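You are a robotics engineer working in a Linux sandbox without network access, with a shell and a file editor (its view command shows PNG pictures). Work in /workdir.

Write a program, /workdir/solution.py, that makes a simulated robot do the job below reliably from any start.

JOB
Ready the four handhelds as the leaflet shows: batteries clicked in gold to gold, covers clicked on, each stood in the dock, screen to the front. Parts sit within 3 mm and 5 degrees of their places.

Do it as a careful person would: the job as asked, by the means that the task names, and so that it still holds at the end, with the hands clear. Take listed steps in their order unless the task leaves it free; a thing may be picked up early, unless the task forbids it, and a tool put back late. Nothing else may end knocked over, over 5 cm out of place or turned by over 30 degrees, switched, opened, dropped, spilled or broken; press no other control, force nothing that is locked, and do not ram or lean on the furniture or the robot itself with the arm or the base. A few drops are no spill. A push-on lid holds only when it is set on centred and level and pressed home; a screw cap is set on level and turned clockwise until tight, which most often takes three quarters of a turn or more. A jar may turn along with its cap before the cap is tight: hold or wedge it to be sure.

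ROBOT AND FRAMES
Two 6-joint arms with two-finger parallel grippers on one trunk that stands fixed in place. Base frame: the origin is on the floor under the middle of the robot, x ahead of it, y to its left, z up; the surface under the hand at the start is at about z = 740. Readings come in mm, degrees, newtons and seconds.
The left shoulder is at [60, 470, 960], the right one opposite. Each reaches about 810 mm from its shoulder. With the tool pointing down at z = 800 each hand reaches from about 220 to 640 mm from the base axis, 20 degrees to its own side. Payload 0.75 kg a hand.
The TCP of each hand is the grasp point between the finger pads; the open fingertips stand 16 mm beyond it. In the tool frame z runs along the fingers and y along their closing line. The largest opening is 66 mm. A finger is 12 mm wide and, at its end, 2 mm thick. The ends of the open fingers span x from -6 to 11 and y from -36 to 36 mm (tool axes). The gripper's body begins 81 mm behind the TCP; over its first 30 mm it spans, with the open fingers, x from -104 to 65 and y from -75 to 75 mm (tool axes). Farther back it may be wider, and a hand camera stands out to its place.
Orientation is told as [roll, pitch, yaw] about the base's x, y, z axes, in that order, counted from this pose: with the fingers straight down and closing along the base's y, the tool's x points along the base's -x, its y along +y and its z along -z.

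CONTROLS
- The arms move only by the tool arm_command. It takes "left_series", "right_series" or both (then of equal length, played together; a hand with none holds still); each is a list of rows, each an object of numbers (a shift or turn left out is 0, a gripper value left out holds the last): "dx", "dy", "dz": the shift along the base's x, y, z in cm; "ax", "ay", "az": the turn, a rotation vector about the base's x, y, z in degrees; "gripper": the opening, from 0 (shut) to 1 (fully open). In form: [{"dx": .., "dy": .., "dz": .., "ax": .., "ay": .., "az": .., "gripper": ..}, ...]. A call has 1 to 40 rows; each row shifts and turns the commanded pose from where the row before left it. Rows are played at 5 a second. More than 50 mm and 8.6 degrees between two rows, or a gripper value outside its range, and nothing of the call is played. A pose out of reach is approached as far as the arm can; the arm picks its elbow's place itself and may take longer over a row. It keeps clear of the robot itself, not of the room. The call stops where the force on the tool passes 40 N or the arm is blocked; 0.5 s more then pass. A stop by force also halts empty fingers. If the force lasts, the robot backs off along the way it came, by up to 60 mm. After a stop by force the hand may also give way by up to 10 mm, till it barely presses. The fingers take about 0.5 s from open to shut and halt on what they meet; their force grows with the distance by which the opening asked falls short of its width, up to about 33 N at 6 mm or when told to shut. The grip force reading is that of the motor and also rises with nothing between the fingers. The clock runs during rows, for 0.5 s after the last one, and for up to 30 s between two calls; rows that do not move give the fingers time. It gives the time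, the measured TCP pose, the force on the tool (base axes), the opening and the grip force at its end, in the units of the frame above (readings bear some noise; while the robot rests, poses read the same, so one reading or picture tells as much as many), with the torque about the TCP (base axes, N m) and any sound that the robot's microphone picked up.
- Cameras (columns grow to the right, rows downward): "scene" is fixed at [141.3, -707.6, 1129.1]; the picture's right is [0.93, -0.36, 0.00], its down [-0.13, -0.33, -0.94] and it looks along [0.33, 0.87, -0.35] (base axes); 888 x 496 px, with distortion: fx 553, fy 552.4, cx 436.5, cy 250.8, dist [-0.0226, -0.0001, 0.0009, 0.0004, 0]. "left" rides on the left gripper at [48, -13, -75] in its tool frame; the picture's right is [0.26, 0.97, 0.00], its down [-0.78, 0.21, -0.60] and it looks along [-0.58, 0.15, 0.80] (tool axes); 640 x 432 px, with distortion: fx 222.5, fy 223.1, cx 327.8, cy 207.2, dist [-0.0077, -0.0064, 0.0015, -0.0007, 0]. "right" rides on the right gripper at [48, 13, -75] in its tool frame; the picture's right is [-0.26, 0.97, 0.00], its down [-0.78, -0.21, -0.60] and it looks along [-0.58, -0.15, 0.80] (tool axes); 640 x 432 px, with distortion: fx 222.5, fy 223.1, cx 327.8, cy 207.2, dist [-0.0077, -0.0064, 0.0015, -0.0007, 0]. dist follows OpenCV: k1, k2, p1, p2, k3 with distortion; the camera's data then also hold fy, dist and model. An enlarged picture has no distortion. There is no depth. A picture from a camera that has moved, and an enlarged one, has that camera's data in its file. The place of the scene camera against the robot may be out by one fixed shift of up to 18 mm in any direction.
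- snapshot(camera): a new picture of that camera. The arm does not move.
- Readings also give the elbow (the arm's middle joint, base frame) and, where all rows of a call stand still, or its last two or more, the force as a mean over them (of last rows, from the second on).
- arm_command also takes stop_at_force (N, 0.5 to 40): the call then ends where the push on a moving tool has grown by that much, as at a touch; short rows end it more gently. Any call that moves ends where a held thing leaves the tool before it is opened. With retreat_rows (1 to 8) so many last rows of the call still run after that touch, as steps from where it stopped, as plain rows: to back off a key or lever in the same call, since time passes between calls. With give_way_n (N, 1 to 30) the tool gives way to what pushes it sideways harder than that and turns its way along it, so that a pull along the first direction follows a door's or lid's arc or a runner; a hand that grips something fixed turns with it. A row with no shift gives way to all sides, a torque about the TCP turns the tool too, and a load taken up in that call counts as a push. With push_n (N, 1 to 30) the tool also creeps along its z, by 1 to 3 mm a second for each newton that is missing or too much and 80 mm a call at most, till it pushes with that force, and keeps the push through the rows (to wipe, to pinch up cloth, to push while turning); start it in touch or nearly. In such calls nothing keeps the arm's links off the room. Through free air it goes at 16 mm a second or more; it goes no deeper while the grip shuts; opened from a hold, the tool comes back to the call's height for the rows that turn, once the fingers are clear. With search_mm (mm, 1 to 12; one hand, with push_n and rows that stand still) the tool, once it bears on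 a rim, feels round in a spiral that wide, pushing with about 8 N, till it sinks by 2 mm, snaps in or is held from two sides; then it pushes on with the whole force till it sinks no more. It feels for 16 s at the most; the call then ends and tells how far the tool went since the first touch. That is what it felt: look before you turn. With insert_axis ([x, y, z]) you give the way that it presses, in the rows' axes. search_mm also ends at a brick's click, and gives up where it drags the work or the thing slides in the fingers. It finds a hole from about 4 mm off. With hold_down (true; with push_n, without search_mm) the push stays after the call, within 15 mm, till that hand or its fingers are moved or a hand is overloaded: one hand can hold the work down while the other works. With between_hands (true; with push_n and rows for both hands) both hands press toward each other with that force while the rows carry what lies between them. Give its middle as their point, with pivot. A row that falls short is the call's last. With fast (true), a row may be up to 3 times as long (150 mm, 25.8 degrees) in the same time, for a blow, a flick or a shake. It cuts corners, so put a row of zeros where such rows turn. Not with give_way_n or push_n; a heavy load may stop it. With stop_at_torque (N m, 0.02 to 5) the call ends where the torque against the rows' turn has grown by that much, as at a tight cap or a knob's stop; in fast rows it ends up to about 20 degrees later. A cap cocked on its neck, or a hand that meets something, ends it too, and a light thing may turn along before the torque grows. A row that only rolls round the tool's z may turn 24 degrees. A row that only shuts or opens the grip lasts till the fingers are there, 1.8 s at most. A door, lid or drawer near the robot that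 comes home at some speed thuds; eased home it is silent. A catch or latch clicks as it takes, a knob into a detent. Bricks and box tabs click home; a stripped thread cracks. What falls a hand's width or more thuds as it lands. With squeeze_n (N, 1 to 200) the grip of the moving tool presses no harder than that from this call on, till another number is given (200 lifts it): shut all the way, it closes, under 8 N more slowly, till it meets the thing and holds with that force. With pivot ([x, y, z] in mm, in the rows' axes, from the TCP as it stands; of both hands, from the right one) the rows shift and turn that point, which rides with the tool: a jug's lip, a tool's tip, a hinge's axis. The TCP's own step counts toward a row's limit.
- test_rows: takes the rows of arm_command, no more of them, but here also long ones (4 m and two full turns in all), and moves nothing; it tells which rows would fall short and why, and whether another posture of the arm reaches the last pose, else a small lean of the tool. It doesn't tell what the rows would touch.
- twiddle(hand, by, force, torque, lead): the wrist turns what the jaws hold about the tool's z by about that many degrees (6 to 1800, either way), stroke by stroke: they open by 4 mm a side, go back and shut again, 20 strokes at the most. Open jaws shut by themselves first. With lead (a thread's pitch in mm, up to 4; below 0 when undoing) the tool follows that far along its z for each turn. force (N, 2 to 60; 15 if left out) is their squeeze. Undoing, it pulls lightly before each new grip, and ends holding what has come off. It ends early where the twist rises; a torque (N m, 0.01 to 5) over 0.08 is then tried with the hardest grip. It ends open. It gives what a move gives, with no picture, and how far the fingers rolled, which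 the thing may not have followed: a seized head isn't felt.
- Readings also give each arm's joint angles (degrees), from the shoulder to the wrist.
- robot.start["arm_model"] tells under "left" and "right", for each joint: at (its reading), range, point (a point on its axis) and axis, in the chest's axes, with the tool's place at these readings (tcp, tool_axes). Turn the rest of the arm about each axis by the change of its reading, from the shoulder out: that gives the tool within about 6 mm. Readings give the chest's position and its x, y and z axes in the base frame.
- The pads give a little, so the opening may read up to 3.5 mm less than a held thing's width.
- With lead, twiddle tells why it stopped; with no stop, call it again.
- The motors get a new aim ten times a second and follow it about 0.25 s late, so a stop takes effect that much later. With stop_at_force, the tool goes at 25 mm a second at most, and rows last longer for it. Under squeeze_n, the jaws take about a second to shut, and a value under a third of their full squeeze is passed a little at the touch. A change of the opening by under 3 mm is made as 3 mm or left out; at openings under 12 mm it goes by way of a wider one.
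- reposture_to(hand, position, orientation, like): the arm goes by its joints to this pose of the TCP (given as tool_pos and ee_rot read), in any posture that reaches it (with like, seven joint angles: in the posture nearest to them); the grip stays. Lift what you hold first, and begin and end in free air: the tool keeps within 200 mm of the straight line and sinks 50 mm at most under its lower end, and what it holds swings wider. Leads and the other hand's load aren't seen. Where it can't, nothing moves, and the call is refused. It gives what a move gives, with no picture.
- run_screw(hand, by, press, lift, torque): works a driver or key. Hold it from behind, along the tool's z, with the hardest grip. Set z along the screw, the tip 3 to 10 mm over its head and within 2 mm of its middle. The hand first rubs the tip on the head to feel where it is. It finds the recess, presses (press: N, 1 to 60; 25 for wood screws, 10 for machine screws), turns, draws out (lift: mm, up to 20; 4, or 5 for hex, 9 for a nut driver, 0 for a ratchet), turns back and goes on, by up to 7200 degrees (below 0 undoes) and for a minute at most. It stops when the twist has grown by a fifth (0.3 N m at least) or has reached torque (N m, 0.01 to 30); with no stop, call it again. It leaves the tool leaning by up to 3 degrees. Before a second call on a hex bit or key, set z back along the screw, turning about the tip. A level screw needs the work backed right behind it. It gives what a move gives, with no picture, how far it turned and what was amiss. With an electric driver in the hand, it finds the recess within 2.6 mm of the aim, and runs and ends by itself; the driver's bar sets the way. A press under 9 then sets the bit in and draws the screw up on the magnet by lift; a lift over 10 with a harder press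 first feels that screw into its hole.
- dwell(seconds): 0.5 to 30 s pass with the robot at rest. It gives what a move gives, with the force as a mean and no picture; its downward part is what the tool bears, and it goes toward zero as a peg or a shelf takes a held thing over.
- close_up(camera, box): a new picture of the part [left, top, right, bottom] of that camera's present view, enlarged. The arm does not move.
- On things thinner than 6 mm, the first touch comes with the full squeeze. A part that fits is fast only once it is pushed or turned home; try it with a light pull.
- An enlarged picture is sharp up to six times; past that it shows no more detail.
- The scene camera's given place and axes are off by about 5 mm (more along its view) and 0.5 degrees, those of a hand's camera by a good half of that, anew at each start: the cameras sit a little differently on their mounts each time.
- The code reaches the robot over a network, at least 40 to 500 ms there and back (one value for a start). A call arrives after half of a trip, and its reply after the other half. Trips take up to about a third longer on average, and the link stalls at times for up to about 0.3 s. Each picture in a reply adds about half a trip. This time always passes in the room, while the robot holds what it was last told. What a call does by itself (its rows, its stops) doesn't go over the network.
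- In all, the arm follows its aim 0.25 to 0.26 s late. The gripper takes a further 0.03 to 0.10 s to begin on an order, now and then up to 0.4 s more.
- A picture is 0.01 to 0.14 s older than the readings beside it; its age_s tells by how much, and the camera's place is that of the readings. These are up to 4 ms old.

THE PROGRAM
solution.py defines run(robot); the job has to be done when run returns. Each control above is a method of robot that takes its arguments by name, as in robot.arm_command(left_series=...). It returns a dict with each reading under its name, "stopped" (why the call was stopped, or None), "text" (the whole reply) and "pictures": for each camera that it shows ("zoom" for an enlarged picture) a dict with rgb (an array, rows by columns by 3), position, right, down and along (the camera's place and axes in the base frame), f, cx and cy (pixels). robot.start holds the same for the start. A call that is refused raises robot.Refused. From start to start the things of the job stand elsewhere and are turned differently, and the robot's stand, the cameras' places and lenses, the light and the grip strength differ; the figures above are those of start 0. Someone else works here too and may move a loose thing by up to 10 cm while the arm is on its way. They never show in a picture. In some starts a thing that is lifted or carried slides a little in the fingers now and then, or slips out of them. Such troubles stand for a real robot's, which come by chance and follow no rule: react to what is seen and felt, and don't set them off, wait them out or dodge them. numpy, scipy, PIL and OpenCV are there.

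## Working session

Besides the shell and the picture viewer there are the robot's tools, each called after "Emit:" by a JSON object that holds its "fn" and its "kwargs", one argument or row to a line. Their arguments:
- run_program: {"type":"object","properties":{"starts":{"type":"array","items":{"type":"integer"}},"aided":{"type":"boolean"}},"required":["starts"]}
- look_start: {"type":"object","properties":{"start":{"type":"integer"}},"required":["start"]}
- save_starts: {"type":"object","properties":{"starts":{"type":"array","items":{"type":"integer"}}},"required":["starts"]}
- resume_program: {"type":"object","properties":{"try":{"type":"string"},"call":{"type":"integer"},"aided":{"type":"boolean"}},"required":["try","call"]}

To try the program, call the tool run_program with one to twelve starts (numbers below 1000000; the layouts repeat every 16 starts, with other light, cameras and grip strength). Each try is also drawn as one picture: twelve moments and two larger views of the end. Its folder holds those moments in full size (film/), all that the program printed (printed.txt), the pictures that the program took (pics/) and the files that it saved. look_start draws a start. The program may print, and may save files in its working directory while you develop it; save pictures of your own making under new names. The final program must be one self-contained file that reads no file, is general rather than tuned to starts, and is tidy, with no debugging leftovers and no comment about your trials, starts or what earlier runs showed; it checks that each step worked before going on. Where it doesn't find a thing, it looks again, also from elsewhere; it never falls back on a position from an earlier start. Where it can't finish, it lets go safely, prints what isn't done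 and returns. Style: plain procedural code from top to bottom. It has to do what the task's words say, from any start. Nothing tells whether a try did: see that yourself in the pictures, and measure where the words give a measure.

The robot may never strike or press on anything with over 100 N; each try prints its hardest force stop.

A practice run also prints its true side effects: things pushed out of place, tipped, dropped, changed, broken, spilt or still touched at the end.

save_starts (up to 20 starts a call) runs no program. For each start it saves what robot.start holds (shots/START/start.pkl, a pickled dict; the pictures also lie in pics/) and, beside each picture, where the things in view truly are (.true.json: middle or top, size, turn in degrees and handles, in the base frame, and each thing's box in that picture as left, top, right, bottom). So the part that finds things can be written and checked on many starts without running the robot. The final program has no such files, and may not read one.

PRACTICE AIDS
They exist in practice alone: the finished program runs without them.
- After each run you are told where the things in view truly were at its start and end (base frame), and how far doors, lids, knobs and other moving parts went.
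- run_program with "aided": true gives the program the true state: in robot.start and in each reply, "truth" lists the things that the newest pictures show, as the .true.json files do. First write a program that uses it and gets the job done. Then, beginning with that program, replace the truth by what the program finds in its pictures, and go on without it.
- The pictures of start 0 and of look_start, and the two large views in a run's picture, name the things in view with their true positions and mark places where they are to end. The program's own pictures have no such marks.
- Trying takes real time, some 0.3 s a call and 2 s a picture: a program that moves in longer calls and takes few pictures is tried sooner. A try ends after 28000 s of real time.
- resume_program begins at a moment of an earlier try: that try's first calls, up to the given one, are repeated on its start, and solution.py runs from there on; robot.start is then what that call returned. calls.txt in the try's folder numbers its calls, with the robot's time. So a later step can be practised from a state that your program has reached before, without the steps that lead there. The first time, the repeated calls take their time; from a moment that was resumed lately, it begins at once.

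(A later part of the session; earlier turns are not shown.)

View /workdir/dev/before.png

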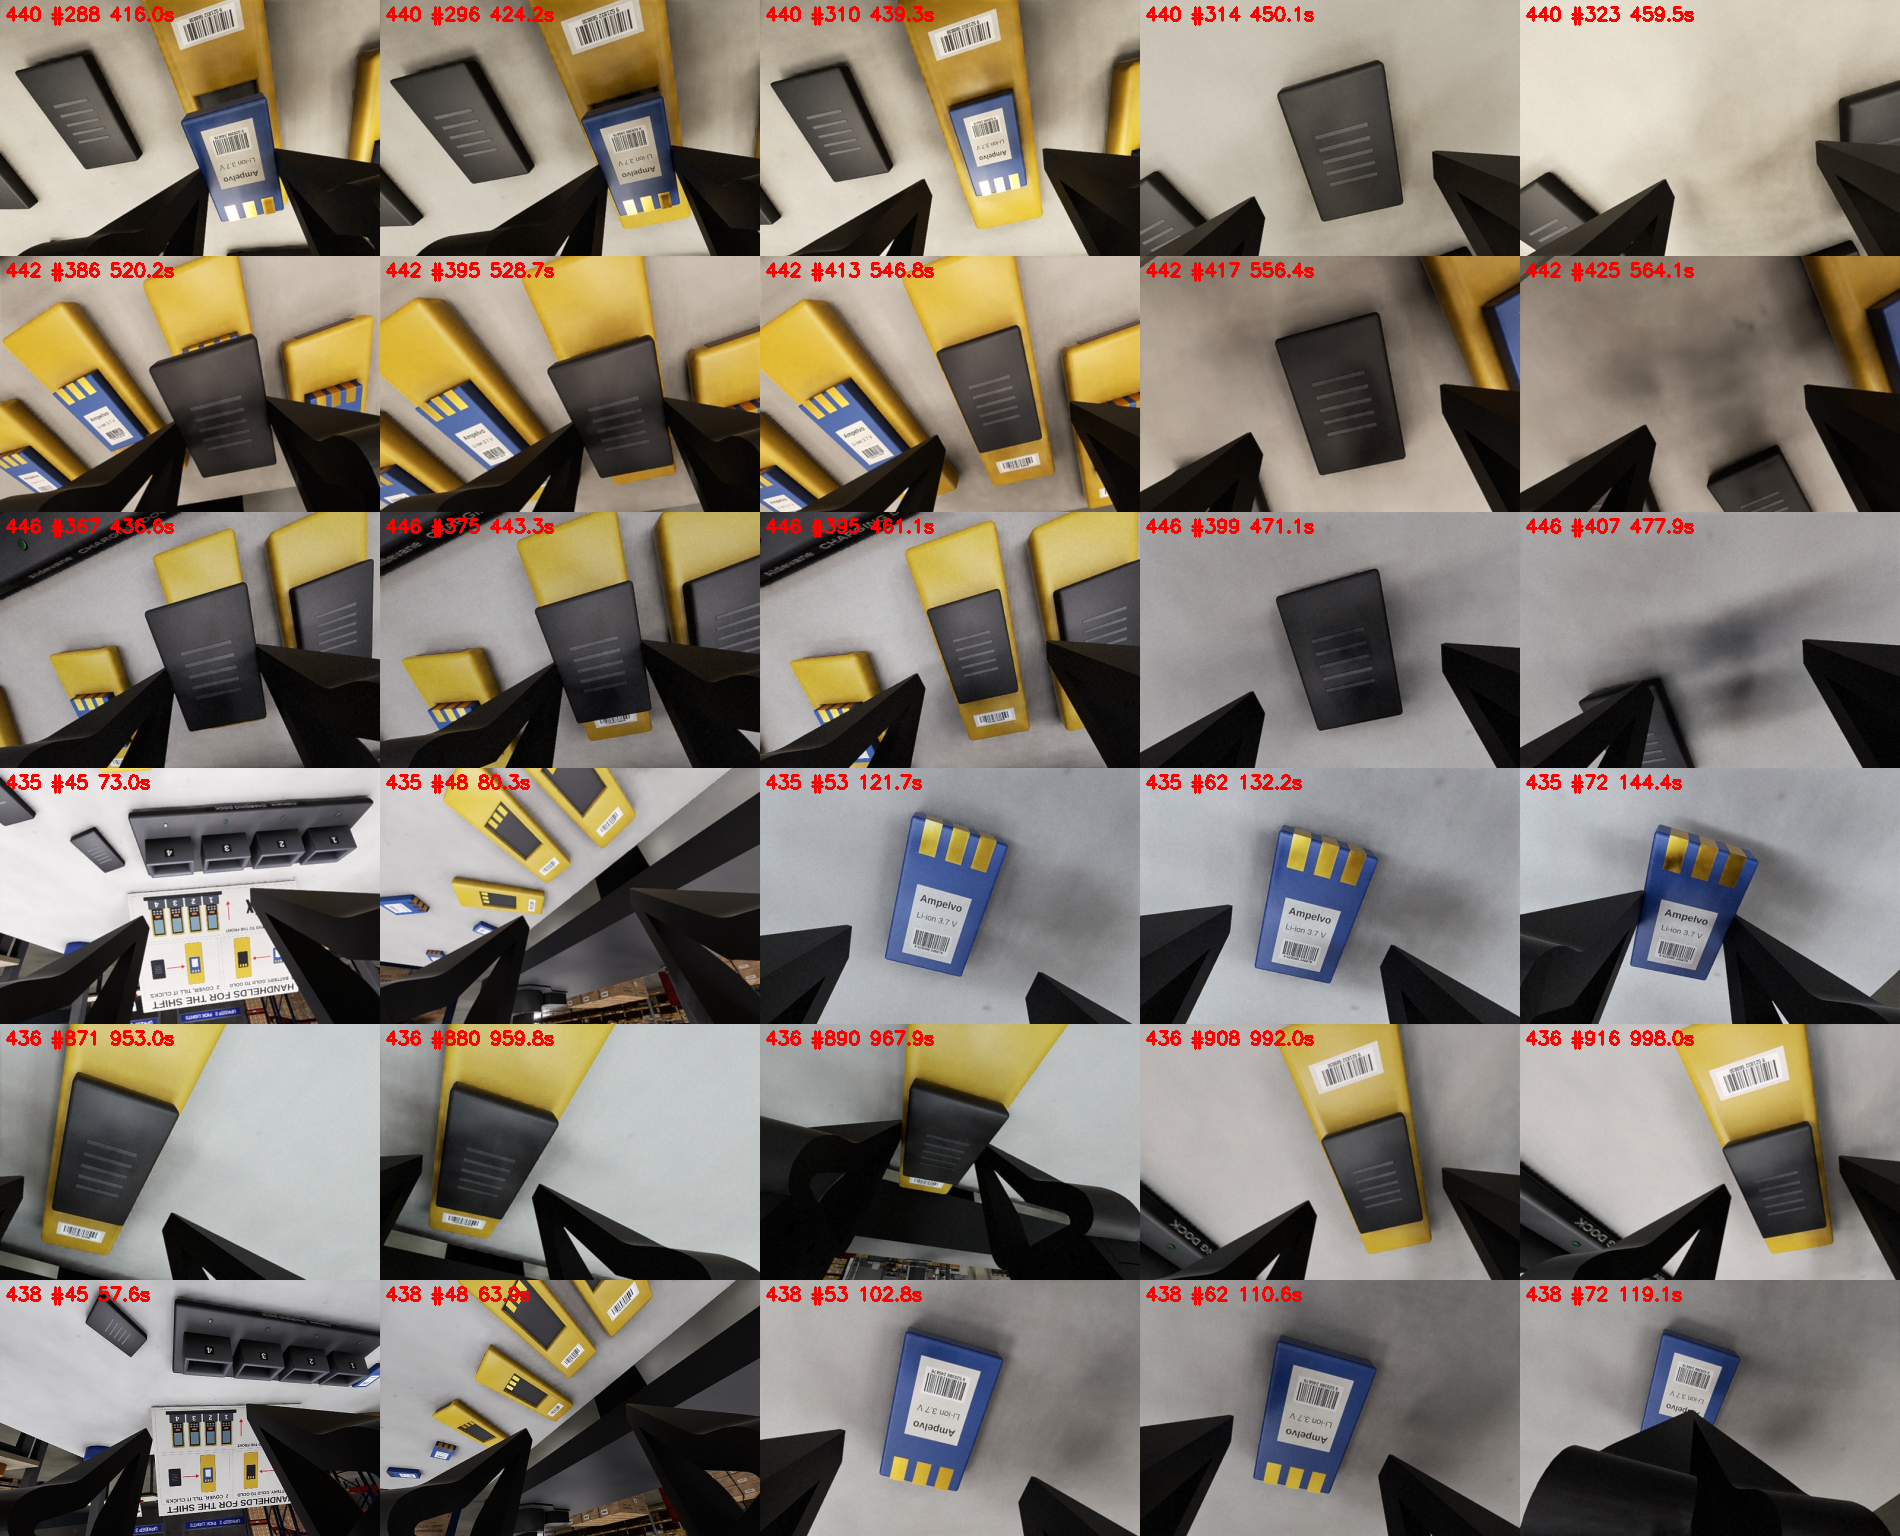

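```bash
cd /workdir && cat src/1_base.py
```

```text
"""Readies four handhelds: batteries in, covers on, each stood in the dock.

Lengths are in mm and poses are 4x4 matrices in the base frame. Things are found by fitting the
edges of small models to hand-camera pictures. The same pictures calibrate the soft arms.
"""
from itertools import combinations, islice, permutations, product

import cv2
import numpy as np

DEG = np.pi / 180
TABLE = 740.0
SIDE = {"left": 1.0, "right": -1.0}
OTHER = {"left": "right", "right": "left"}

ARMS = {}       # hand -> readings, calibration and what it holds
THINGS = []     # what lies or stands on the table, each a dict with kind and pose
CLICKED = []    # the kinds of the parts that were heard to click in
MISSES = []     # the poses at which a thing could not be got hold of
GROUND = []     # points at which things were found to lie on the table


class Mishap(Exception):
    """A step did not work: the table has to be looked over before going on."""


# ---------------------------------------------------------------- poses

def rot(vector):
    return cv2.Rodrigues(np.asarray(vector, float))[0]


def rotvec(matrix):
    return cv2.Rodrigues(np.ascontiguousarray(matrix[:3, :3]))[0].ravel()


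def pose(rotation, position):
    result = np.eye(4)
    result[:3, :3], result[:3, 3] = rotation, position
    return result


def frame(x=0.0, y=0.0, z=0.0, roll=0.0, pitch=0.0, yaw=0.0):
    return pose(rot([0, 0, yaw * DEG]) @ rot([0, pitch * DEG, 0]) @ rot([roll * DEG, 0, 0]), [x, y, z])


def inv(p):
    return pose(p[:3, :3].T, -p[:3, :3].T @ p[:3, 3])


def apply(p, points):
    return np.asarray(points) @ p[:3, :3].T + p[:3, 3]


def shifted(p, vector):
    return pose(p[:3, :3], p[:3, 3] + vector)


def raised(p, height):
    return shifted(p, [0, 0, height])


def nudged(p, step):
    """The pose after a shift and a turn about its own origin, both in the outer axes."""
    return pose(rot(step[3:]) @ p[:3, :3], p[:3, 3] + step[:3])


def difference(a, b):
    """The step that nudges b onto a."""
    return np.r_[a[:3, 3] - b[:3, 3], rotvec(a[:3, :3] @ b[:3, :3].T)]


def distance(a, b):
    return np.linalg.norm(a[:3, 3] - b[:3, 3])


def angle(a, b):
    return np.linalg.norm(difference(a, b)[3:]) / DEG


def unit(vectors):
    return vectors / (np.linalg.norm(vectors, axis=-1, keepdims=True) + 1e-12)


# ---------------------------------------------------------------- the arms

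DOWN = frame(pitch=180)
UPPER_ARM, FOREARM, HAND = np.array([59.55, 0.0, 300.0]), 300.0, 199.8
JOINT_MIN = np.radians([-175, -104, 16, -175, 8, -175])
JOINT_MAX = np.radians([175, 70, 178, 175, 126, 175])

# Calibration of one arm: joint offsets, sag per N m, shift of the base, the camera's turn on its mount.
OFFSET, SAG, SHIFT, MOUNT = slice(0, 6), slice(6, 12), slice(12, 15), slice(15, 18)
CAL_START = np.r_[np.zeros(6), np.radians([0, 0, -0.12, -0.4, -0.4, 0]), np.zeros(6)]
CAL_SPREAD = np.r_[np.radians([0.8, 0.8, 0.8, 3, 3, 3, 0.01, 0.04, 0.08, 0.3, 0.2, 0.01]),
                   [6, 6, 5], np.radians([0.25, 0.25, 0.25])]


def shoulder(hand):
    return np.array([60.0, 470.0 * SIDE[hand], 960.0])


def chain(hand, q):
    """The tool's pose, and a point on the axis and the axis of every joint."""
    s = -SIDE[hand]
    r1 = rot([0, 0, s * q[0]])
    r3 = r1 @ rot([0, q[1] + q[2], 0])
    r4 = r3 @ rot([0, 0, s * q[3]])
    r6 = r4 @ rot([0, q[4], 0]) @ rot([0, 0, s * q[5]])
    base = shoulder(hand)
    elbow = base + r1 @ rot([0, q[1], 0]) @ UPPER_ARM
    wrist = elbow + r3[:, 2] * FOREARM
    axes = np.array([[0, 0, s], r1[:, 1], r1[:, 1], s * r3[:, 2], r4[:, 1], s * r6[:, 2]])
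    return pose(r6, wrist + r6[:, 2] * HAND), np.array([base, base, elbow, wrist, wrist, wrist]), axes


def joints_for(hand, tool):
    """Joint angles of the nominal arm, elbow up; beyond its reach the arm is stretched."""
    s = -SIDE[hand]
    wrist = tool[:3, 3] - HAND * tool[:3, 2] - shoulder(hand)
    upper, crook = np.linalg.norm(UPPER_ARM), np.arctan2(UPPER_ARM[0], UPPER_ARM[2])
    bend = np.arccos(np.clip((wrist @ wrist - upper ** 2 - FOREARM ** 2) / (2 * upper * FOREARM), -1, 1))
    q1 = np.arctan2(wrist[1], wrist[0])
    q2 = (np.arctan2(np.hypot(*wrist[:2]), wrist[2]) - crook
          - np.arctan2(FOREARM * np.sin(bend), upper + FOREARM * np.cos(bend)))
    q3 = bend + crook
    m = (rot([0, 0, q1]) @ rot([0, q2 + q3, 0])).T @ tool[:3, :3]
    return np.array([s * q1, q2, q3, s * np.arctan2(m[1, 2], m[0, 2]), np.arccos(np.clip(m[2, 2], -1, 1)),
                     s * np.arctan2(m[2, 1], -m[2, 0])])


def weight_torques(hand, q):
    tool, points, axes = chain(hand, q)
    centres = np.array([(points[1] + points[2]) / 2, (points[2] + points[3]) / 2, apply(tool, [-10, 0, -115])])
    weights = np.array([7.8, 7.4, 7.4]) * (np.array([1, 2, 5]) >= np.arange(6)[:, None])
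    levers = np.einsum("jk,jki->ji", weights, centres - points[:, None]) / 1000
    return levers[:, 0] * axes[:, 1] - levers[:, 1] * axes[:, 0]


def joint_errors(hand, q):
    cal = ARMS[hand]["cal"]
    return cal[OFFSET] + cal[SAG] * weight_torques(hand, q)


def tool_at(hand, q):
    """Where the tool truly is when the joints read q."""
    return shifted(chain(hand, q + joint_errors(hand, q))[0], ARMS[hand]["cal"][SHIFT])


def tool_now(hand):
    return tool_at(hand, ARMS[hand]["q"])


def mount(hand):
    arm = ARMS[hand]
    return nudged(arm["mount"], np.r_[arm["mount shift"], arm["cal"][MOUNT]])


def solve(hand, tool):
    """What the joints have to read for the tool to be truly at this pose."""
    q = joints_for(hand, shifted(tool, -ARMS[hand]["cal"][SHIFT]))
    return q - joint_errors(hand, q)


def spare(hand, tool):
    """Degrees left at the tightest joint, or mm left of the arm's length if that is less."""
    cal = ARMS[hand]["cal"]
    tool = shifted(tool, -cal[SHIFT])
    q = joints_for(hand, tool) - cal[OFFSET]
    length = np.linalg.norm(UPPER_ARM) + FOREARM - np.linalg.norm(apply(tool, [0, 0, -HAND]) - shoulder(hand))
    return min((q - JOINT_MIN).min() / DEG, (JOINT_MAX - q).min() / DEG, length)


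def read_tool(reply, hand):
    return frame(*reply[hand + "_tool_pos"], *reply[hand + "_ee_rot"]) @ DOWN


def read_camera(picture):
    u, _, vt = np.linalg.svd(np.array([picture["right"], picture["down"], picture["along"]]).T)
    return pose(u @ vt, picture["position"])


def take_readings(reply):
    for hand, arm in ARMS.items():
        arm.update(q=joints_for(hand, read_tool(reply, hand)), width=reply[hand + "_grip_width"],
                   force=np.array(reply[hand + "_force"]))
    return reply


def start_arms(start):
    for hand in SIDE:
        picture = start["pictures"][hand]
        ARMS[hand] = {"cal": CAL_START.copy(), "mount": inv(read_tool(start, hand)) @ read_camera(picture),
                      "mount shift": np.zeros(3), "lens": (picture["f"], np.array([picture["cx"], picture["cy"]])),
                      "held": None, "grasp": None, "clicked": False, "adrift": True}
    take_readings(start)
    for hand, arm in ARMS.items():
        arm["aim"] = aim_for(hand, arm["q"])


# ---------------------------------------------------------------- shapes

# Cross-sections of a finger from its tip back: z, range of x, range of y beyond half the opening.
FINGER = [(14.5, (-2, 9), (0, 2.8)), (-17, (-13, 15.5), (2, 16)), (-33, (-19, 21), (3, 24)),
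          (-52, (-23, 27), (3, 27)), (-78, (-30, 26), (0, 34))]

SIZE = {"handheld": np.array([55.8, 148, 20]), "battery": np.array([36, 58, 14.0]),
        "cover": np.array([45, 67, 12.5]), "dock": np.array([364, 106, 18.0])}
PARTS = ["battery", "cover"]
SEAT = {"battery": frame(0, 6, 12), "cover": frame(0, 6, 16.3)}     # in the handheld; +y is its gold, upper end
CUP_SIZE = np.array([72, 36, 42.0])
CUPS = [frame(88 * (k - 1.5), 4, 50.3, roll=-12) for k in range(4)]  # middle of each rim; -y is the dock's front
WALLS = [(0, 70.5, 34.6, 45), (90, 34.6, 70.5, 42), (180, 70.5, 34.6, 38), (270, 34.6, 70.5, 42)]
HALF_TURN = frame(yaw=180)
OVER = frame(pitch=180)                                              # turns a handheld over about its length
SLOTS = [cup @ frame(z=40, roll=90) @ OVER for cup in CUPS]          # a handheld that stands in the cup
LEAN = frame(0, -74, -1.2, roll=3) @ frame(0, 74)                    # how it leans there when it is let go
YELLOW, BLUE, LIGHT, DARK = range(4)                                 # the first three are also picture channels
COLOUR = {"handheld": YELLOW, "battery": BLUE, "cover": DARK, "dock": DARK}

# Labels, panels and contacts as boxes that just stand out of a thing: middle, size and colour.
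PATCHES = {"handheld": [((0, -52, 10), (34, 12, 0.4), LIGHT), ((0, 6, 10), (36, 58, 0.4), DARK),
                        ((0, 0, -10), (47, 137, 0.4), DARK)],
           "battery": [((0, -8, 7), (23, 31, 0.4), LIGHT), ((0, 23.2, 1.2), (28, 12, 12), LIGHT)]}


def finger_sections(width, side):
    return np.array([[[x, side * (width / 2 + y), z] for x in xs for y in ys] for z, xs, ys in FINGER])


def boxes_of(thing, at=None):
    """The thing as solid boxes, each a pose and a size."""
    at = thing["pose"] if at is None else at
    boxes = [(at, SIZE[thing["kind"]])] + [(at @ SEAT[part], SIZE[part]) for part in thing["parts"]]
    if thing["kind"] == "dock":
        boxes += [(at @ cup @ frame(z=-CUP_SIZE[2] / 2), CUP_SIZE) for cup in CUPS]
    return boxes


def box_points(at, size, step):
    """Points on the surface of a box."""
    grid = np.array(list(product(*[np.linspace(-1, 1, 2 + int(side / step)) for side in size])))
    return apply(at, grid[np.abs(grid).max(1) == 1] * size / 2)


def coloured_boxes(kind, parts, at):
    """A thing as boxes, each a pose, a size and a colour."""
    boxes = [(*box, COLOUR[kind]) for box in boxes_of(new_thing(kind, at))]
    boxes += [(at @ frame(*middle), np.array(size), colour) for middle, size, colour in PATCHES.get(kind, [])]
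    return boxes + [box for part in parts for box in coloured_boxes(part, [], at @ SEAT[part])]


def skin_of(thing):
    """Points strewn evenly over the thing's surface, with their outward directions and colours."""
    boxes, rng, skin = coloured_boxes(thing["kind"], thing["parts"], frame()), np.random.default_rng(0), []
    for (at, size, colour), out in product(boxes, np.r_[np.eye(3), -np.eye(3)]):
        count = 130 * size[out == 0].prod() / SIZE[thing["kind"]][:2].prod()
        for point in apply(at, np.where(out, out, rng.uniform(-1, 1, (round(count), 3))) * size / 2):
            if all((np.abs(apply(inv(other), point)) > extent / 2 - 0.01).any() for other, extent, _ in boxes):
                skin.append((point, at[:3, :3] @ out, colour))
    return [np.array(column) for column in zip(*skin)]


def outline_edges(at, size, radius, channel, sign, foot=1.0):
    """Edges of a rounded box, seen where they form its outline; foot weighs those of the underside."""
    edges, half, axes = [], size / 2 - radius, np.eye(3)
    for k, si, sj in product(range(3), (-1, 1), (-1, 1)):
        n1, n2 = si * axes[(k + 1) % 3], sj * axes[(k + 2) % 3]
        middle, along = (n1 + n2) * half, axes[k] * half
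        weight = foot if (n1 + n2)[2] < 0 else 1.0
        if weight:
            edges.append((apply(at, middle - along), apply(at, middle + along), at[:3, :3] @ n1, at[:3, :3] @ n2,
                          radius, True, channel, sign, weight))
    return edges


def patch_edges(at, width, length, channel, sign, sides=4):
    """Edges of a rectangle on a face that looks along the z of at; the fourth side is the one at +y."""
    half = np.array([width, length, 0]) / 2
    edges = []
    for out in np.array([[1, 0, 0], [-1, 0, 0], [0, -1, 0], [0, 1, 0]])[:sides]:
        along = np.abs(out[[1, 0, 2]]) * half
        edges.append((apply(at, out * half - along), apply(at, out * half + along), at[:3, 2], at[:3, :3] @ out,
                      0.0, False, channel, sign, 1.0))
    return edges


def battery_edges(at):
    edges = outline_edges(at, SIZE["battery"], 1.4, BLUE, 1) + patch_edges(at @ frame(0, -8, 7.1), 22.2, 30.2, BLUE, -1)
    for x in (-10, 0, 10):
        edges += patch_edges(at @ frame(x, 23.5, 7.2), 6.1, 11, BLUE, -1, sides=3)
    return edges


def cover_edges(at):
    edges = outline_edges(at, SIZE["cover"], 1.5, LIGHT, -1, foot=0.15)
    for y in (-12, -6, 0, 6, 12):
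        edges += patch_edges(at @ frame(0, y, 6.75), 24, 1.6, LIGHT, 1)[2:]
    return edges


def underside_edges(kind):
    """From below, a battery shows only the gold on its end, and a cover the dark inner walls of its hollow."""
    if kind == "battery":
        gold = [edge for x in (-10, 0, 10)
                for edge in patch_edges(frame(x, 29.1, roll=-90), 6.1, 11, BLUE, -1, sides=2)]
        return outline_edges(OVER, SIZE[kind], 1.4, BLUE, 1) + gold
    edges = outline_edges(OVER, SIZE[kind], 1.5, LIGHT, -1, foot=0.15)
    for turn in range(0, 360, 90):
        length, depth = (37.5, 60) if turn % 180 == 0 else (60, 37.5)
        edges += patch_edges(frame(yaw=turn) @ frame(0, depth / 2, -1.5, roll=90), length - 4, 9.5, LIGHT, -1)[2:]
    return edges


def handheld_edges(parts):
    edges = (outline_edges(frame(), SIZE["handheld"], 4.5, YELLOW, 1)
             + patch_edges(frame(0, -52, 10.1), 34.1, 12.1, YELLOW, -1)             # the label
             + patch_edges(OVER @ frame(0, 0, 10.1), 46.8, 136.6, YELLOW, -1)       # the front panel
             + patch_edges(OVER @ frame(0, 30.4, 10.1), 42.2, 66.6, LIGHT, 1)       # the screen
             + patch_edges(OVER @ frame(0, -15.9, 10.1), 26, 9.4, YELLOW, 1))       # the orange key
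    if "cover" in parts:
        return edges + cover_edges(SEAT["cover"])
    if "battery" in parts:
        return edges + battery_edges(SEAT["battery"])
    edges += patch_edges(frame(0, 6.1, 4.9), 36.6, 58.4, YELLOW, -1)
    for x in (-10, 0, 10):
        edges += patch_edges(frame(x, 29.5, 5.2), 6.1, 9.1, LIGHT, 1)
    return edges


def dock_edges():
    edges = outline_edges(frame(z=1), SIZE["dock"] - [0, 0, 2], 4, LIGHT, -1, foot=0.15)
    for cup in CUPS:
        for turn, width, depth, height in WALLS:
            wall = cup @ frame(yaw=turn) @ frame(0, -depth / 2, -height / 2, roll=90)
            edges += patch_edges(wall, width, height, LIGHT, -1)[2 * bool(turn % 180):]
        edges += patch_edges(cup @ frame(0, -17.5, -17.3, roll=90), 14, 14, LIGHT, -1)       # the number
        for x in (-10, 0, 10):
            edges += patch_edges(cup @ frame(x, 0, -33.5), 4.5, 4.5, YELLOW, 1)              # the contacts
    return edges


def sample_edges(edges, step):
    """Edges as arrays of points along them."""
    counts = [max(2, int(np.linalg.norm(e[1] - e[0]) / step)) for e in edges]
    start, end, *rest = [np.repeat(np.array(column), counts, axis=0) for column in zip(*edges)]
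    share = np.concatenate([(np.arange(n) + 0.75) / (n + 0.5) for n in counts])[:, None]
    model = dict(zip(("n1", "n2", "radius", "outline", "channel", "sign", "weight"), rest))
    return dict(model, point=start + share * (end - start), along=unit(end - start))


def model_of(thing, from_below=False):
    """The thing's edge points, and the boxes by which it hides its own edges."""
    kind, parts = thing["kind"], thing["parts"]
    if kind == "handheld":
        rim = [(frame(22.5 * s, 0, 8), np.array([8, 100, 4])) for s in (-1, 1)]
        rim += [(frame(0, 6.1 + 33.4 * s, 8), np.array([50, 8, 4])) for s in (-1, 1)]
        solid = [(frame(z=-2.5), np.array([51, 143, 11]))] + [(SEAT[part], SIZE[part] - 1.6) for part in parts[-1:]]
        return sample_edges(handheld_edges(parts), 3), rim + solid
    if kind == "dock":
        walls = [(cup @ frame(yaw=turn) @ frame(0, 3 - depth / 2, -height / 2 - 1), np.array([width - 2, 4, height]))
                 for cup in CUPS for turn, width, depth, height in WALLS]
        return sample_edges(dock_edges(), 4), walls
    if from_below:
        return sample_edges(underside_edges(kind), 3), []
    return sample_edges(battery_edges(frame()) if kind == "battery" else cover_edges(frame()), 3), []


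def new_thing(kind, at, parts=(), slot=None, on=None):
    """A handheld may have parts and stand in a slot of the dock; a thing that is not seated may be on another."""
    return {"kind": kind, "pose": at, "parts": list(parts), "slot": slot, "on": on}


def things(kind):
    return [thing for thing in THINGS if thing["kind"] == kind]


def other_places(thing):
    """The poses of the other things of its kind, loose or fitted."""
    fitted = [other["pose"] @ SEAT[thing["kind"]] for other in THINGS if thing["kind"] in other["parts"]]
    return fitted + [other["pose"] for other in things(thing["kind"]) if other is not thing]


def docked():
    return [handheld for handheld in things("handheld") if handheld["slot"] is not None]


def undocked():
    return [handheld for handheld in things("handheld") if handheld["parts"] == PARTS and handheld["slot"] is None]


def slot_pose(slot):
    return things("dock")[0]["pose"] @ SLOTS[slot]


def forget(thing):
    THINGS[:] = [other for other in THINGS if other is not thing]


def inset(at):
    """How far the pose lies within the area that is known to be table."""
    return cv2.pointPolygonTest(cv2.convexHull(np.float32(GROUND)), (float(at[0, 3]), float(at[1, 3])), True)


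def flat(thing, at):
    """The pose of the thing when it lies level on the table near this pose, with the same face up."""
    level = frame(at[0, 3], at[1, 3], yaw=np.arctan2(-at[0, 1], at[1, 1]) / DEG, pitch=180 * (at[2, 2] < 0))
    return raised(level, TABLE - min(place[2, 3] - size[2] / 2 for place, size in boxes_of(thing, level)))
```

```bash
cd /workdir && cat src/3_motion.py
```

```text
# ---------------------------------------------------------------- moving

ROW_KEYS = ("dx", "dy", "dz", "ax", "ay", "az")
DROOP = np.radians([0, 0.19, 0.13, 0, 0, 0])      # per N m: how far a joint rests from its command
GIVE = np.radians([0.25, 0.25, 0.25, 0.5, 0.5, 0.5])   # per N m: how far a joint yields to a push
STICK = 0.25 * DEG                                # how far the command leads before the first joint begins to move
UP = np.array([0, 0, 1.0])
OPEN = 66.0
DECK = (frame(-13, 0, 736), np.array([400, 1400, 200.0]))     # the robot's own base, with the margin that it keeps

# The gripper's body, its camera, its lever and the wrist, in the tool frame.
BODY_BOXES = [(frame(-18, 0, -116), np.array([172, 150, 70])), (frame(50, 0, -80), np.array([36, 60, 30])),
              (frame(-82, 0, -143), np.array([84, 60, 64])), (frame(0, 0, -200), np.array([80, 80, 80]))]
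BODY = np.concatenate([box_points(at, size, 30) for at, size in BODY_BOXES])


def hand_points(width):
    """Points on the hand's surface in the tool frame: the fingers first."""
    sections = np.array([finger_sections(width, side) for side in (-1, 1)])
    between = [sections[:, :-1] + share * np.diff(sections, axis=1) for share in (0, 0.25, 0.5, 0.75)]
    return np.r_[np.reshape(between, (-1, 3)), BODY]


def obstacles(*ignored):
    return [DECK] + [box for thing in THINGS if not any(thing is other for other in ignored) for box in boxes_of(thing)]


def leaflet_zone():
    """The space behind the dock in which the leaflet stands."""
    feet = [frame(base["pose"][0, 3] + 110, base["pose"][1, 3], TABLE, pitch=15) for base in things("dock")]
    return [(foot @ frame(100, 0, 140), np.array([200, 640, 280])) for foot in feet]


def gap_between(points, boxes, result=200.0):
    """The least distance of the points from the boxes, unless the given result is less."""
    low, high = points.min(0), points.max(0)
    for at, size in boxes:
        if np.linalg.norm(np.clip(at[:3, 3], low, high) - at[:3, 3]) < np.linalg.norm(size) / 2 + result:
            beyond = np.abs((points - at[:3, 3]) @ at[:3, :3]) - size / 2
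            gaps = np.linalg.norm(np.maximum(beyond, 0), axis=1) + np.minimum(beyond.max(1), 0)
            result = min(result, gaps.min())
    return result


def clearance(points, boxes):
    return gap_between(points, boxes, points[:, 2].min() - TABLE)


def moving_points(hand):
    """The hand and what it holds, in the tool frame."""
    arm = ARMS[hand]
    load = boxes_of(arm["held"], inv(arm["grasp"])) if arm["held"] else []
    return np.concatenate([hand_points(arm["width"])] + [box_points(at, size, 20) for at, size in load])


def clearance_now(hand):
    return clearance(apply(tool_now(hand), moving_points(hand)), obstacles(ARMS[hand]["held"]))


def note_pop():
    """A catch has let go: that of the part being fitted, or else the outer one of the handheld at the fingertips."""
    for arm in ARMS.values():
        arm["clicked"] = False
    tips = np.array([tool_now(hand)[:3, 3] for hand in ARMS])
    nearest = min(THINGS, key=lambda thing: gap_between(tips, boxes_of(thing)), default=None)
    if nearest and nearest["parts"]:
        CLICKED.remove(nearest["parts"][-1])
        nearest["parts"] = nearest["parts"][:-1]


def note(reply):
    """Takes in the readings and sounds of a reply; a held thing goes with its hand."""
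    take_readings(reply)
    for hand, arm in ARMS.items():
        arm["clicked"] |= "snap" in reply["text"]
        if arm["held"]:
            arm["held"]["pose"] = tool_now(hand) @ inv(arm["grasp"])
    if "pop" in reply["text"]:
        note_pop()
    return reply


def rows_between(hand, start, end, longest):
    """Rows that take the command from one set of joint angles straight to another."""
    count = 1
    while True:
        tools = [chain(hand, q)[0] for q in np.linspace(start, end, count + 1)]
        steps = np.array([difference(b, a) for a, b in zip(tools, tools[1:])]) / np.repeat([10, DEG], 3)
        excess = max(np.linalg.norm(steps[:, :3], axis=1).max() * 10 / longest,
                     np.linalg.norm(steps[:, 3:], axis=1).max() / 8.2)
        if excess <= 1:
            return [dict(zip(ROW_KEYS, map(float, step))) for step in steps]
        count = max(count + 1, int(count * excess))


def play(robot, hand, rows):
    """Plays rows and tells why they stopped, if they did; the commands then start afresh from where the arms are."""
    for first in range(0, len(rows), 40):
        try:
            reply = note(robot.arm_command(**{hand + "_series": rows[first:first + 40]}))
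        except robot.Refused as refusal:
            reply = {"stopped": f"refused: {refusal}", "text": ""}
        if reply["stopped"] or "out of reach" in reply["text"]:
            for either in ARMS:
                ARMS[either].update(aim=aim_for(either, ARMS[either]["q"]), adrift=True)
            return reply["stopped"] or "out of reach"
    return None


def command(robot, hand, aims, longest=45):
    """Sends the command through these joint angles."""
    arm = ARMS[hand]
    aims = [arm["aim"]] + [np.clip(aim, JOINT_MIN, JOINT_MAX) for aim in aims]
    arm["aim"] = aims[-1]
    stopped = play(robot, hand, [row for a, b in zip(aims, aims[1:]) for row in rows_between(hand, a, b, longest)])
    if stopped:
        raise Mishap(f"the {hand} hand was stopped: {stopped}")


def anchor(robot, hand):
    """Gives the present aim as an absolute pose, so that the relative rows count from a known one."""
    arm = ARMS[hand]
    tool = chain(hand, arm["aim"])[0]
    r = (tool @ DOWN)[:3, :3]
    angles = np.array([np.arctan2(r[2, 1], r[2, 2]), -np.arcsin(r[2, 0]), np.arctan2(r[1, 0], r[0, 0])]) / DEG
    try:
        note(robot.reposture_to(hand=hand, position=tool[:3, 3].tolist(), orientation=angles.tolist(),
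                                like=np.insert(arm["aim"] / DEG, 2, 0).tolist()))
        arm["adrift"] = False
    except robot.Refused:
        pass


def aim_for(hand, q):
    return q - DROOP * weight_torques(hand, q)


def route(hand, goal):
    """Joint angles for the lowest way to the goal that keeps clear of everything."""
    points, other = moving_points(hand), tool_now(OTHER[hand])
    boxes = obstacles(ARMS[hand]["held"]) + [(other @ at, size) for at, size in BODY_BOXES]
    start = tool_now(hand)
    lows = [apply(tool, points)[:, 2].min() for tool in (start, goal)]
    needed = min(18, *[clearance(apply(tool, points), boxes) - 4 for tool in (start, goal)])
    best = -np.inf, None
    for height in TABLE + np.array([45, 60, 80, 105, 140, 200, 260]):
        ends = [solve(hand, raised(tool, max(0, height - low))) for tool, low in zip((start, goal), lows)]
        way = [ARMS[hand]["q"]]
        for q in np.linspace(*ends, 2 + int(np.abs(ends[1] - ends[0]).max() / (15 * DEG))):
            tool = tool_at(hand, q)
            lack = height - apply(tool, points)[:, 2].min()
            lifted = solve(hand, raised(tool, lack)) if lack > 3 else q
            way.append(lifted if np.abs(lifted - q).max() < 45 * DEG else q)
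        way.append(solve(hand, goal))
        least = min(clearance(apply(tool_at(hand, q), points), boxes)
                    for a, b in zip(way, way[1:]) for q in np.linspace(a, b, 4, endpoint=False))
        best = max(best, (least, way), key=lambda option: option[0])
        if least >= needed:
            break
    if best[0] < min(needed, 4):
        raise Mishap(f"the {hand} hand has no clear way")
    return [b for a, b in zip(best[1], best[1][1:]) if np.abs(b - a).max() > 1e-3] or best[1][-1:]


def travel(robot, hand, goal):
    """Goes through free air to within some millimetres of the goal."""
    command(robot, hand, [aim_for(hand, q) for q in route(hand, goal)])
    if ARMS[hand]["adrift"]:
        anchor(robot, hand)


def offset_from(hand, goal, back):
    """How far the tool is from the goal along the direction back, and across it."""
    error = tool_now(hand)[:3, 3] - goal[:3, 3]
    return error @ back, np.linalg.norm(np.cross(error, back))


def approach(robot, hand, goal, back, gap, stride=12.0):
    """Closes in on the goal from the direction back, up to the gap, and steers the soft arm into line on the way.

    Tells whether it got there without meeting anything.
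    """
    arm = ARMS[hand]
    for _ in range(20):
        height = offset_from(hand, goal, back)[0]
        if height < gap + 1 or arm["force"] @ back > 13:
            break
        level = solve(hand, shifted(goal, back * height))
        ahead = solve(hand, shifted(goal, back * (height - np.clip((height - gap + 2) / 2.5, 2, stride))))
        error = level - arm["q"]
        change = ahead - level + error * np.clip(offset_from(hand, goal, back)[1], 0.4, 0.75)
        aim, way = arm["aim"] + change, np.clip(change[0] / (0.15 * DEG), -1, 1)
        aim[0] = arm["q"][0] + change[0] + way * max((arm["aim"] - arm["q"])[0] * np.sign(way), STICK)
        command(robot, hand, [aim], longest=25)
    return offset_from(hand, goal, back)[0] < gap + 2.5


def slide(robot, hand, shift):
    """Takes the tool along the table by moving its command on, so that it keeps pressing down."""
    arm = ARMS[hand]
    goal = shifted(tool_now(hand), shift)
    for _ in range(3 + int(np.linalg.norm(shift) / 15)):
        left = difference(goal, tool_now(hand))[:3] * [1, 1, 0]
        if left @ unit(shift) < 3:
            break
        step = unit(left) * min(15, np.linalg.norm(left))
        command(robot, hand, [arm["aim"] + solve(hand, shifted(tool_now(hand), step)) - arm["q"]], longest=6)


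def back_off(robot, hand, shift):
    command(robot, hand, [aim_for(hand, solve(hand, shifted(tool_now(hand), shift)))], longest=15)


def press(robot, hand, back, force):
    """Goes on in short steps until something clicks or pushes back with the force.

    Once in touch, each joint is loaded by its share of a straight push, so that the work is not shoved aside.
    """
    arm = ARMS[hand]
    for _ in range(18):
        felt = arm["force"] @ back
        if arm["clicked"] or felt > force:
            break
        tool, points, axes = chain(hand, arm["q"])
        onward = solve(hand, shifted(tool_now(hand), -2.5 * back)) - arm["q"]
        harder = GIVE * (np.cross(axes, tool[:3, 3] - points) / 1000 @ (-2.8 * back))
        command(robot, hand, [arm["aim"] + onward + (harder - onward) * np.clip((felt - 3) / 4, 0, 1)])


def set_grip(robot, hand, width):
    play(robot, hand, [{"gripper": width / OPEN}, {}])


def rest_pose(hand):
    return frame(300, 480 * SIDE[hand], 1000) @ DOWN


def park(robot, hand):
    if distance(tool_now(hand), rest_pose(hand)) > 40:
        travel(robot, hand, rest_pose(hand))


def look(robot, hand, box):
    note(robot.dwell(seconds=0.5))
    return make_view(hand, robot.close_up(camera=hand, box=box)["pictures"]["zoom"])


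def look_at(robot, hand, *solids):
    """A close-up that frames these boxes."""
    f, centre = ARMS[hand]["lens"]
    corners = np.concatenate([box_points(at, size + 24, 1000) for at, size in solids])
    pixels = project({"f": f, "centre": centre}, apply(inv(tool_now(hand) @ mount(hand)), corners))
    whole = np.array([640, 432])
    low, high = np.clip(pixels.min(0), 0, whole), np.clip(pixels.max(0), 0, whole)
    size = whole * np.clip(((high - low) / whole).max(), 0.25, 1)
    corner = np.clip((low + high - size) / 2, 0, whole - size)
    return look(robot, hand, [int(v) for v in (*corner, *(corner + size))])
```

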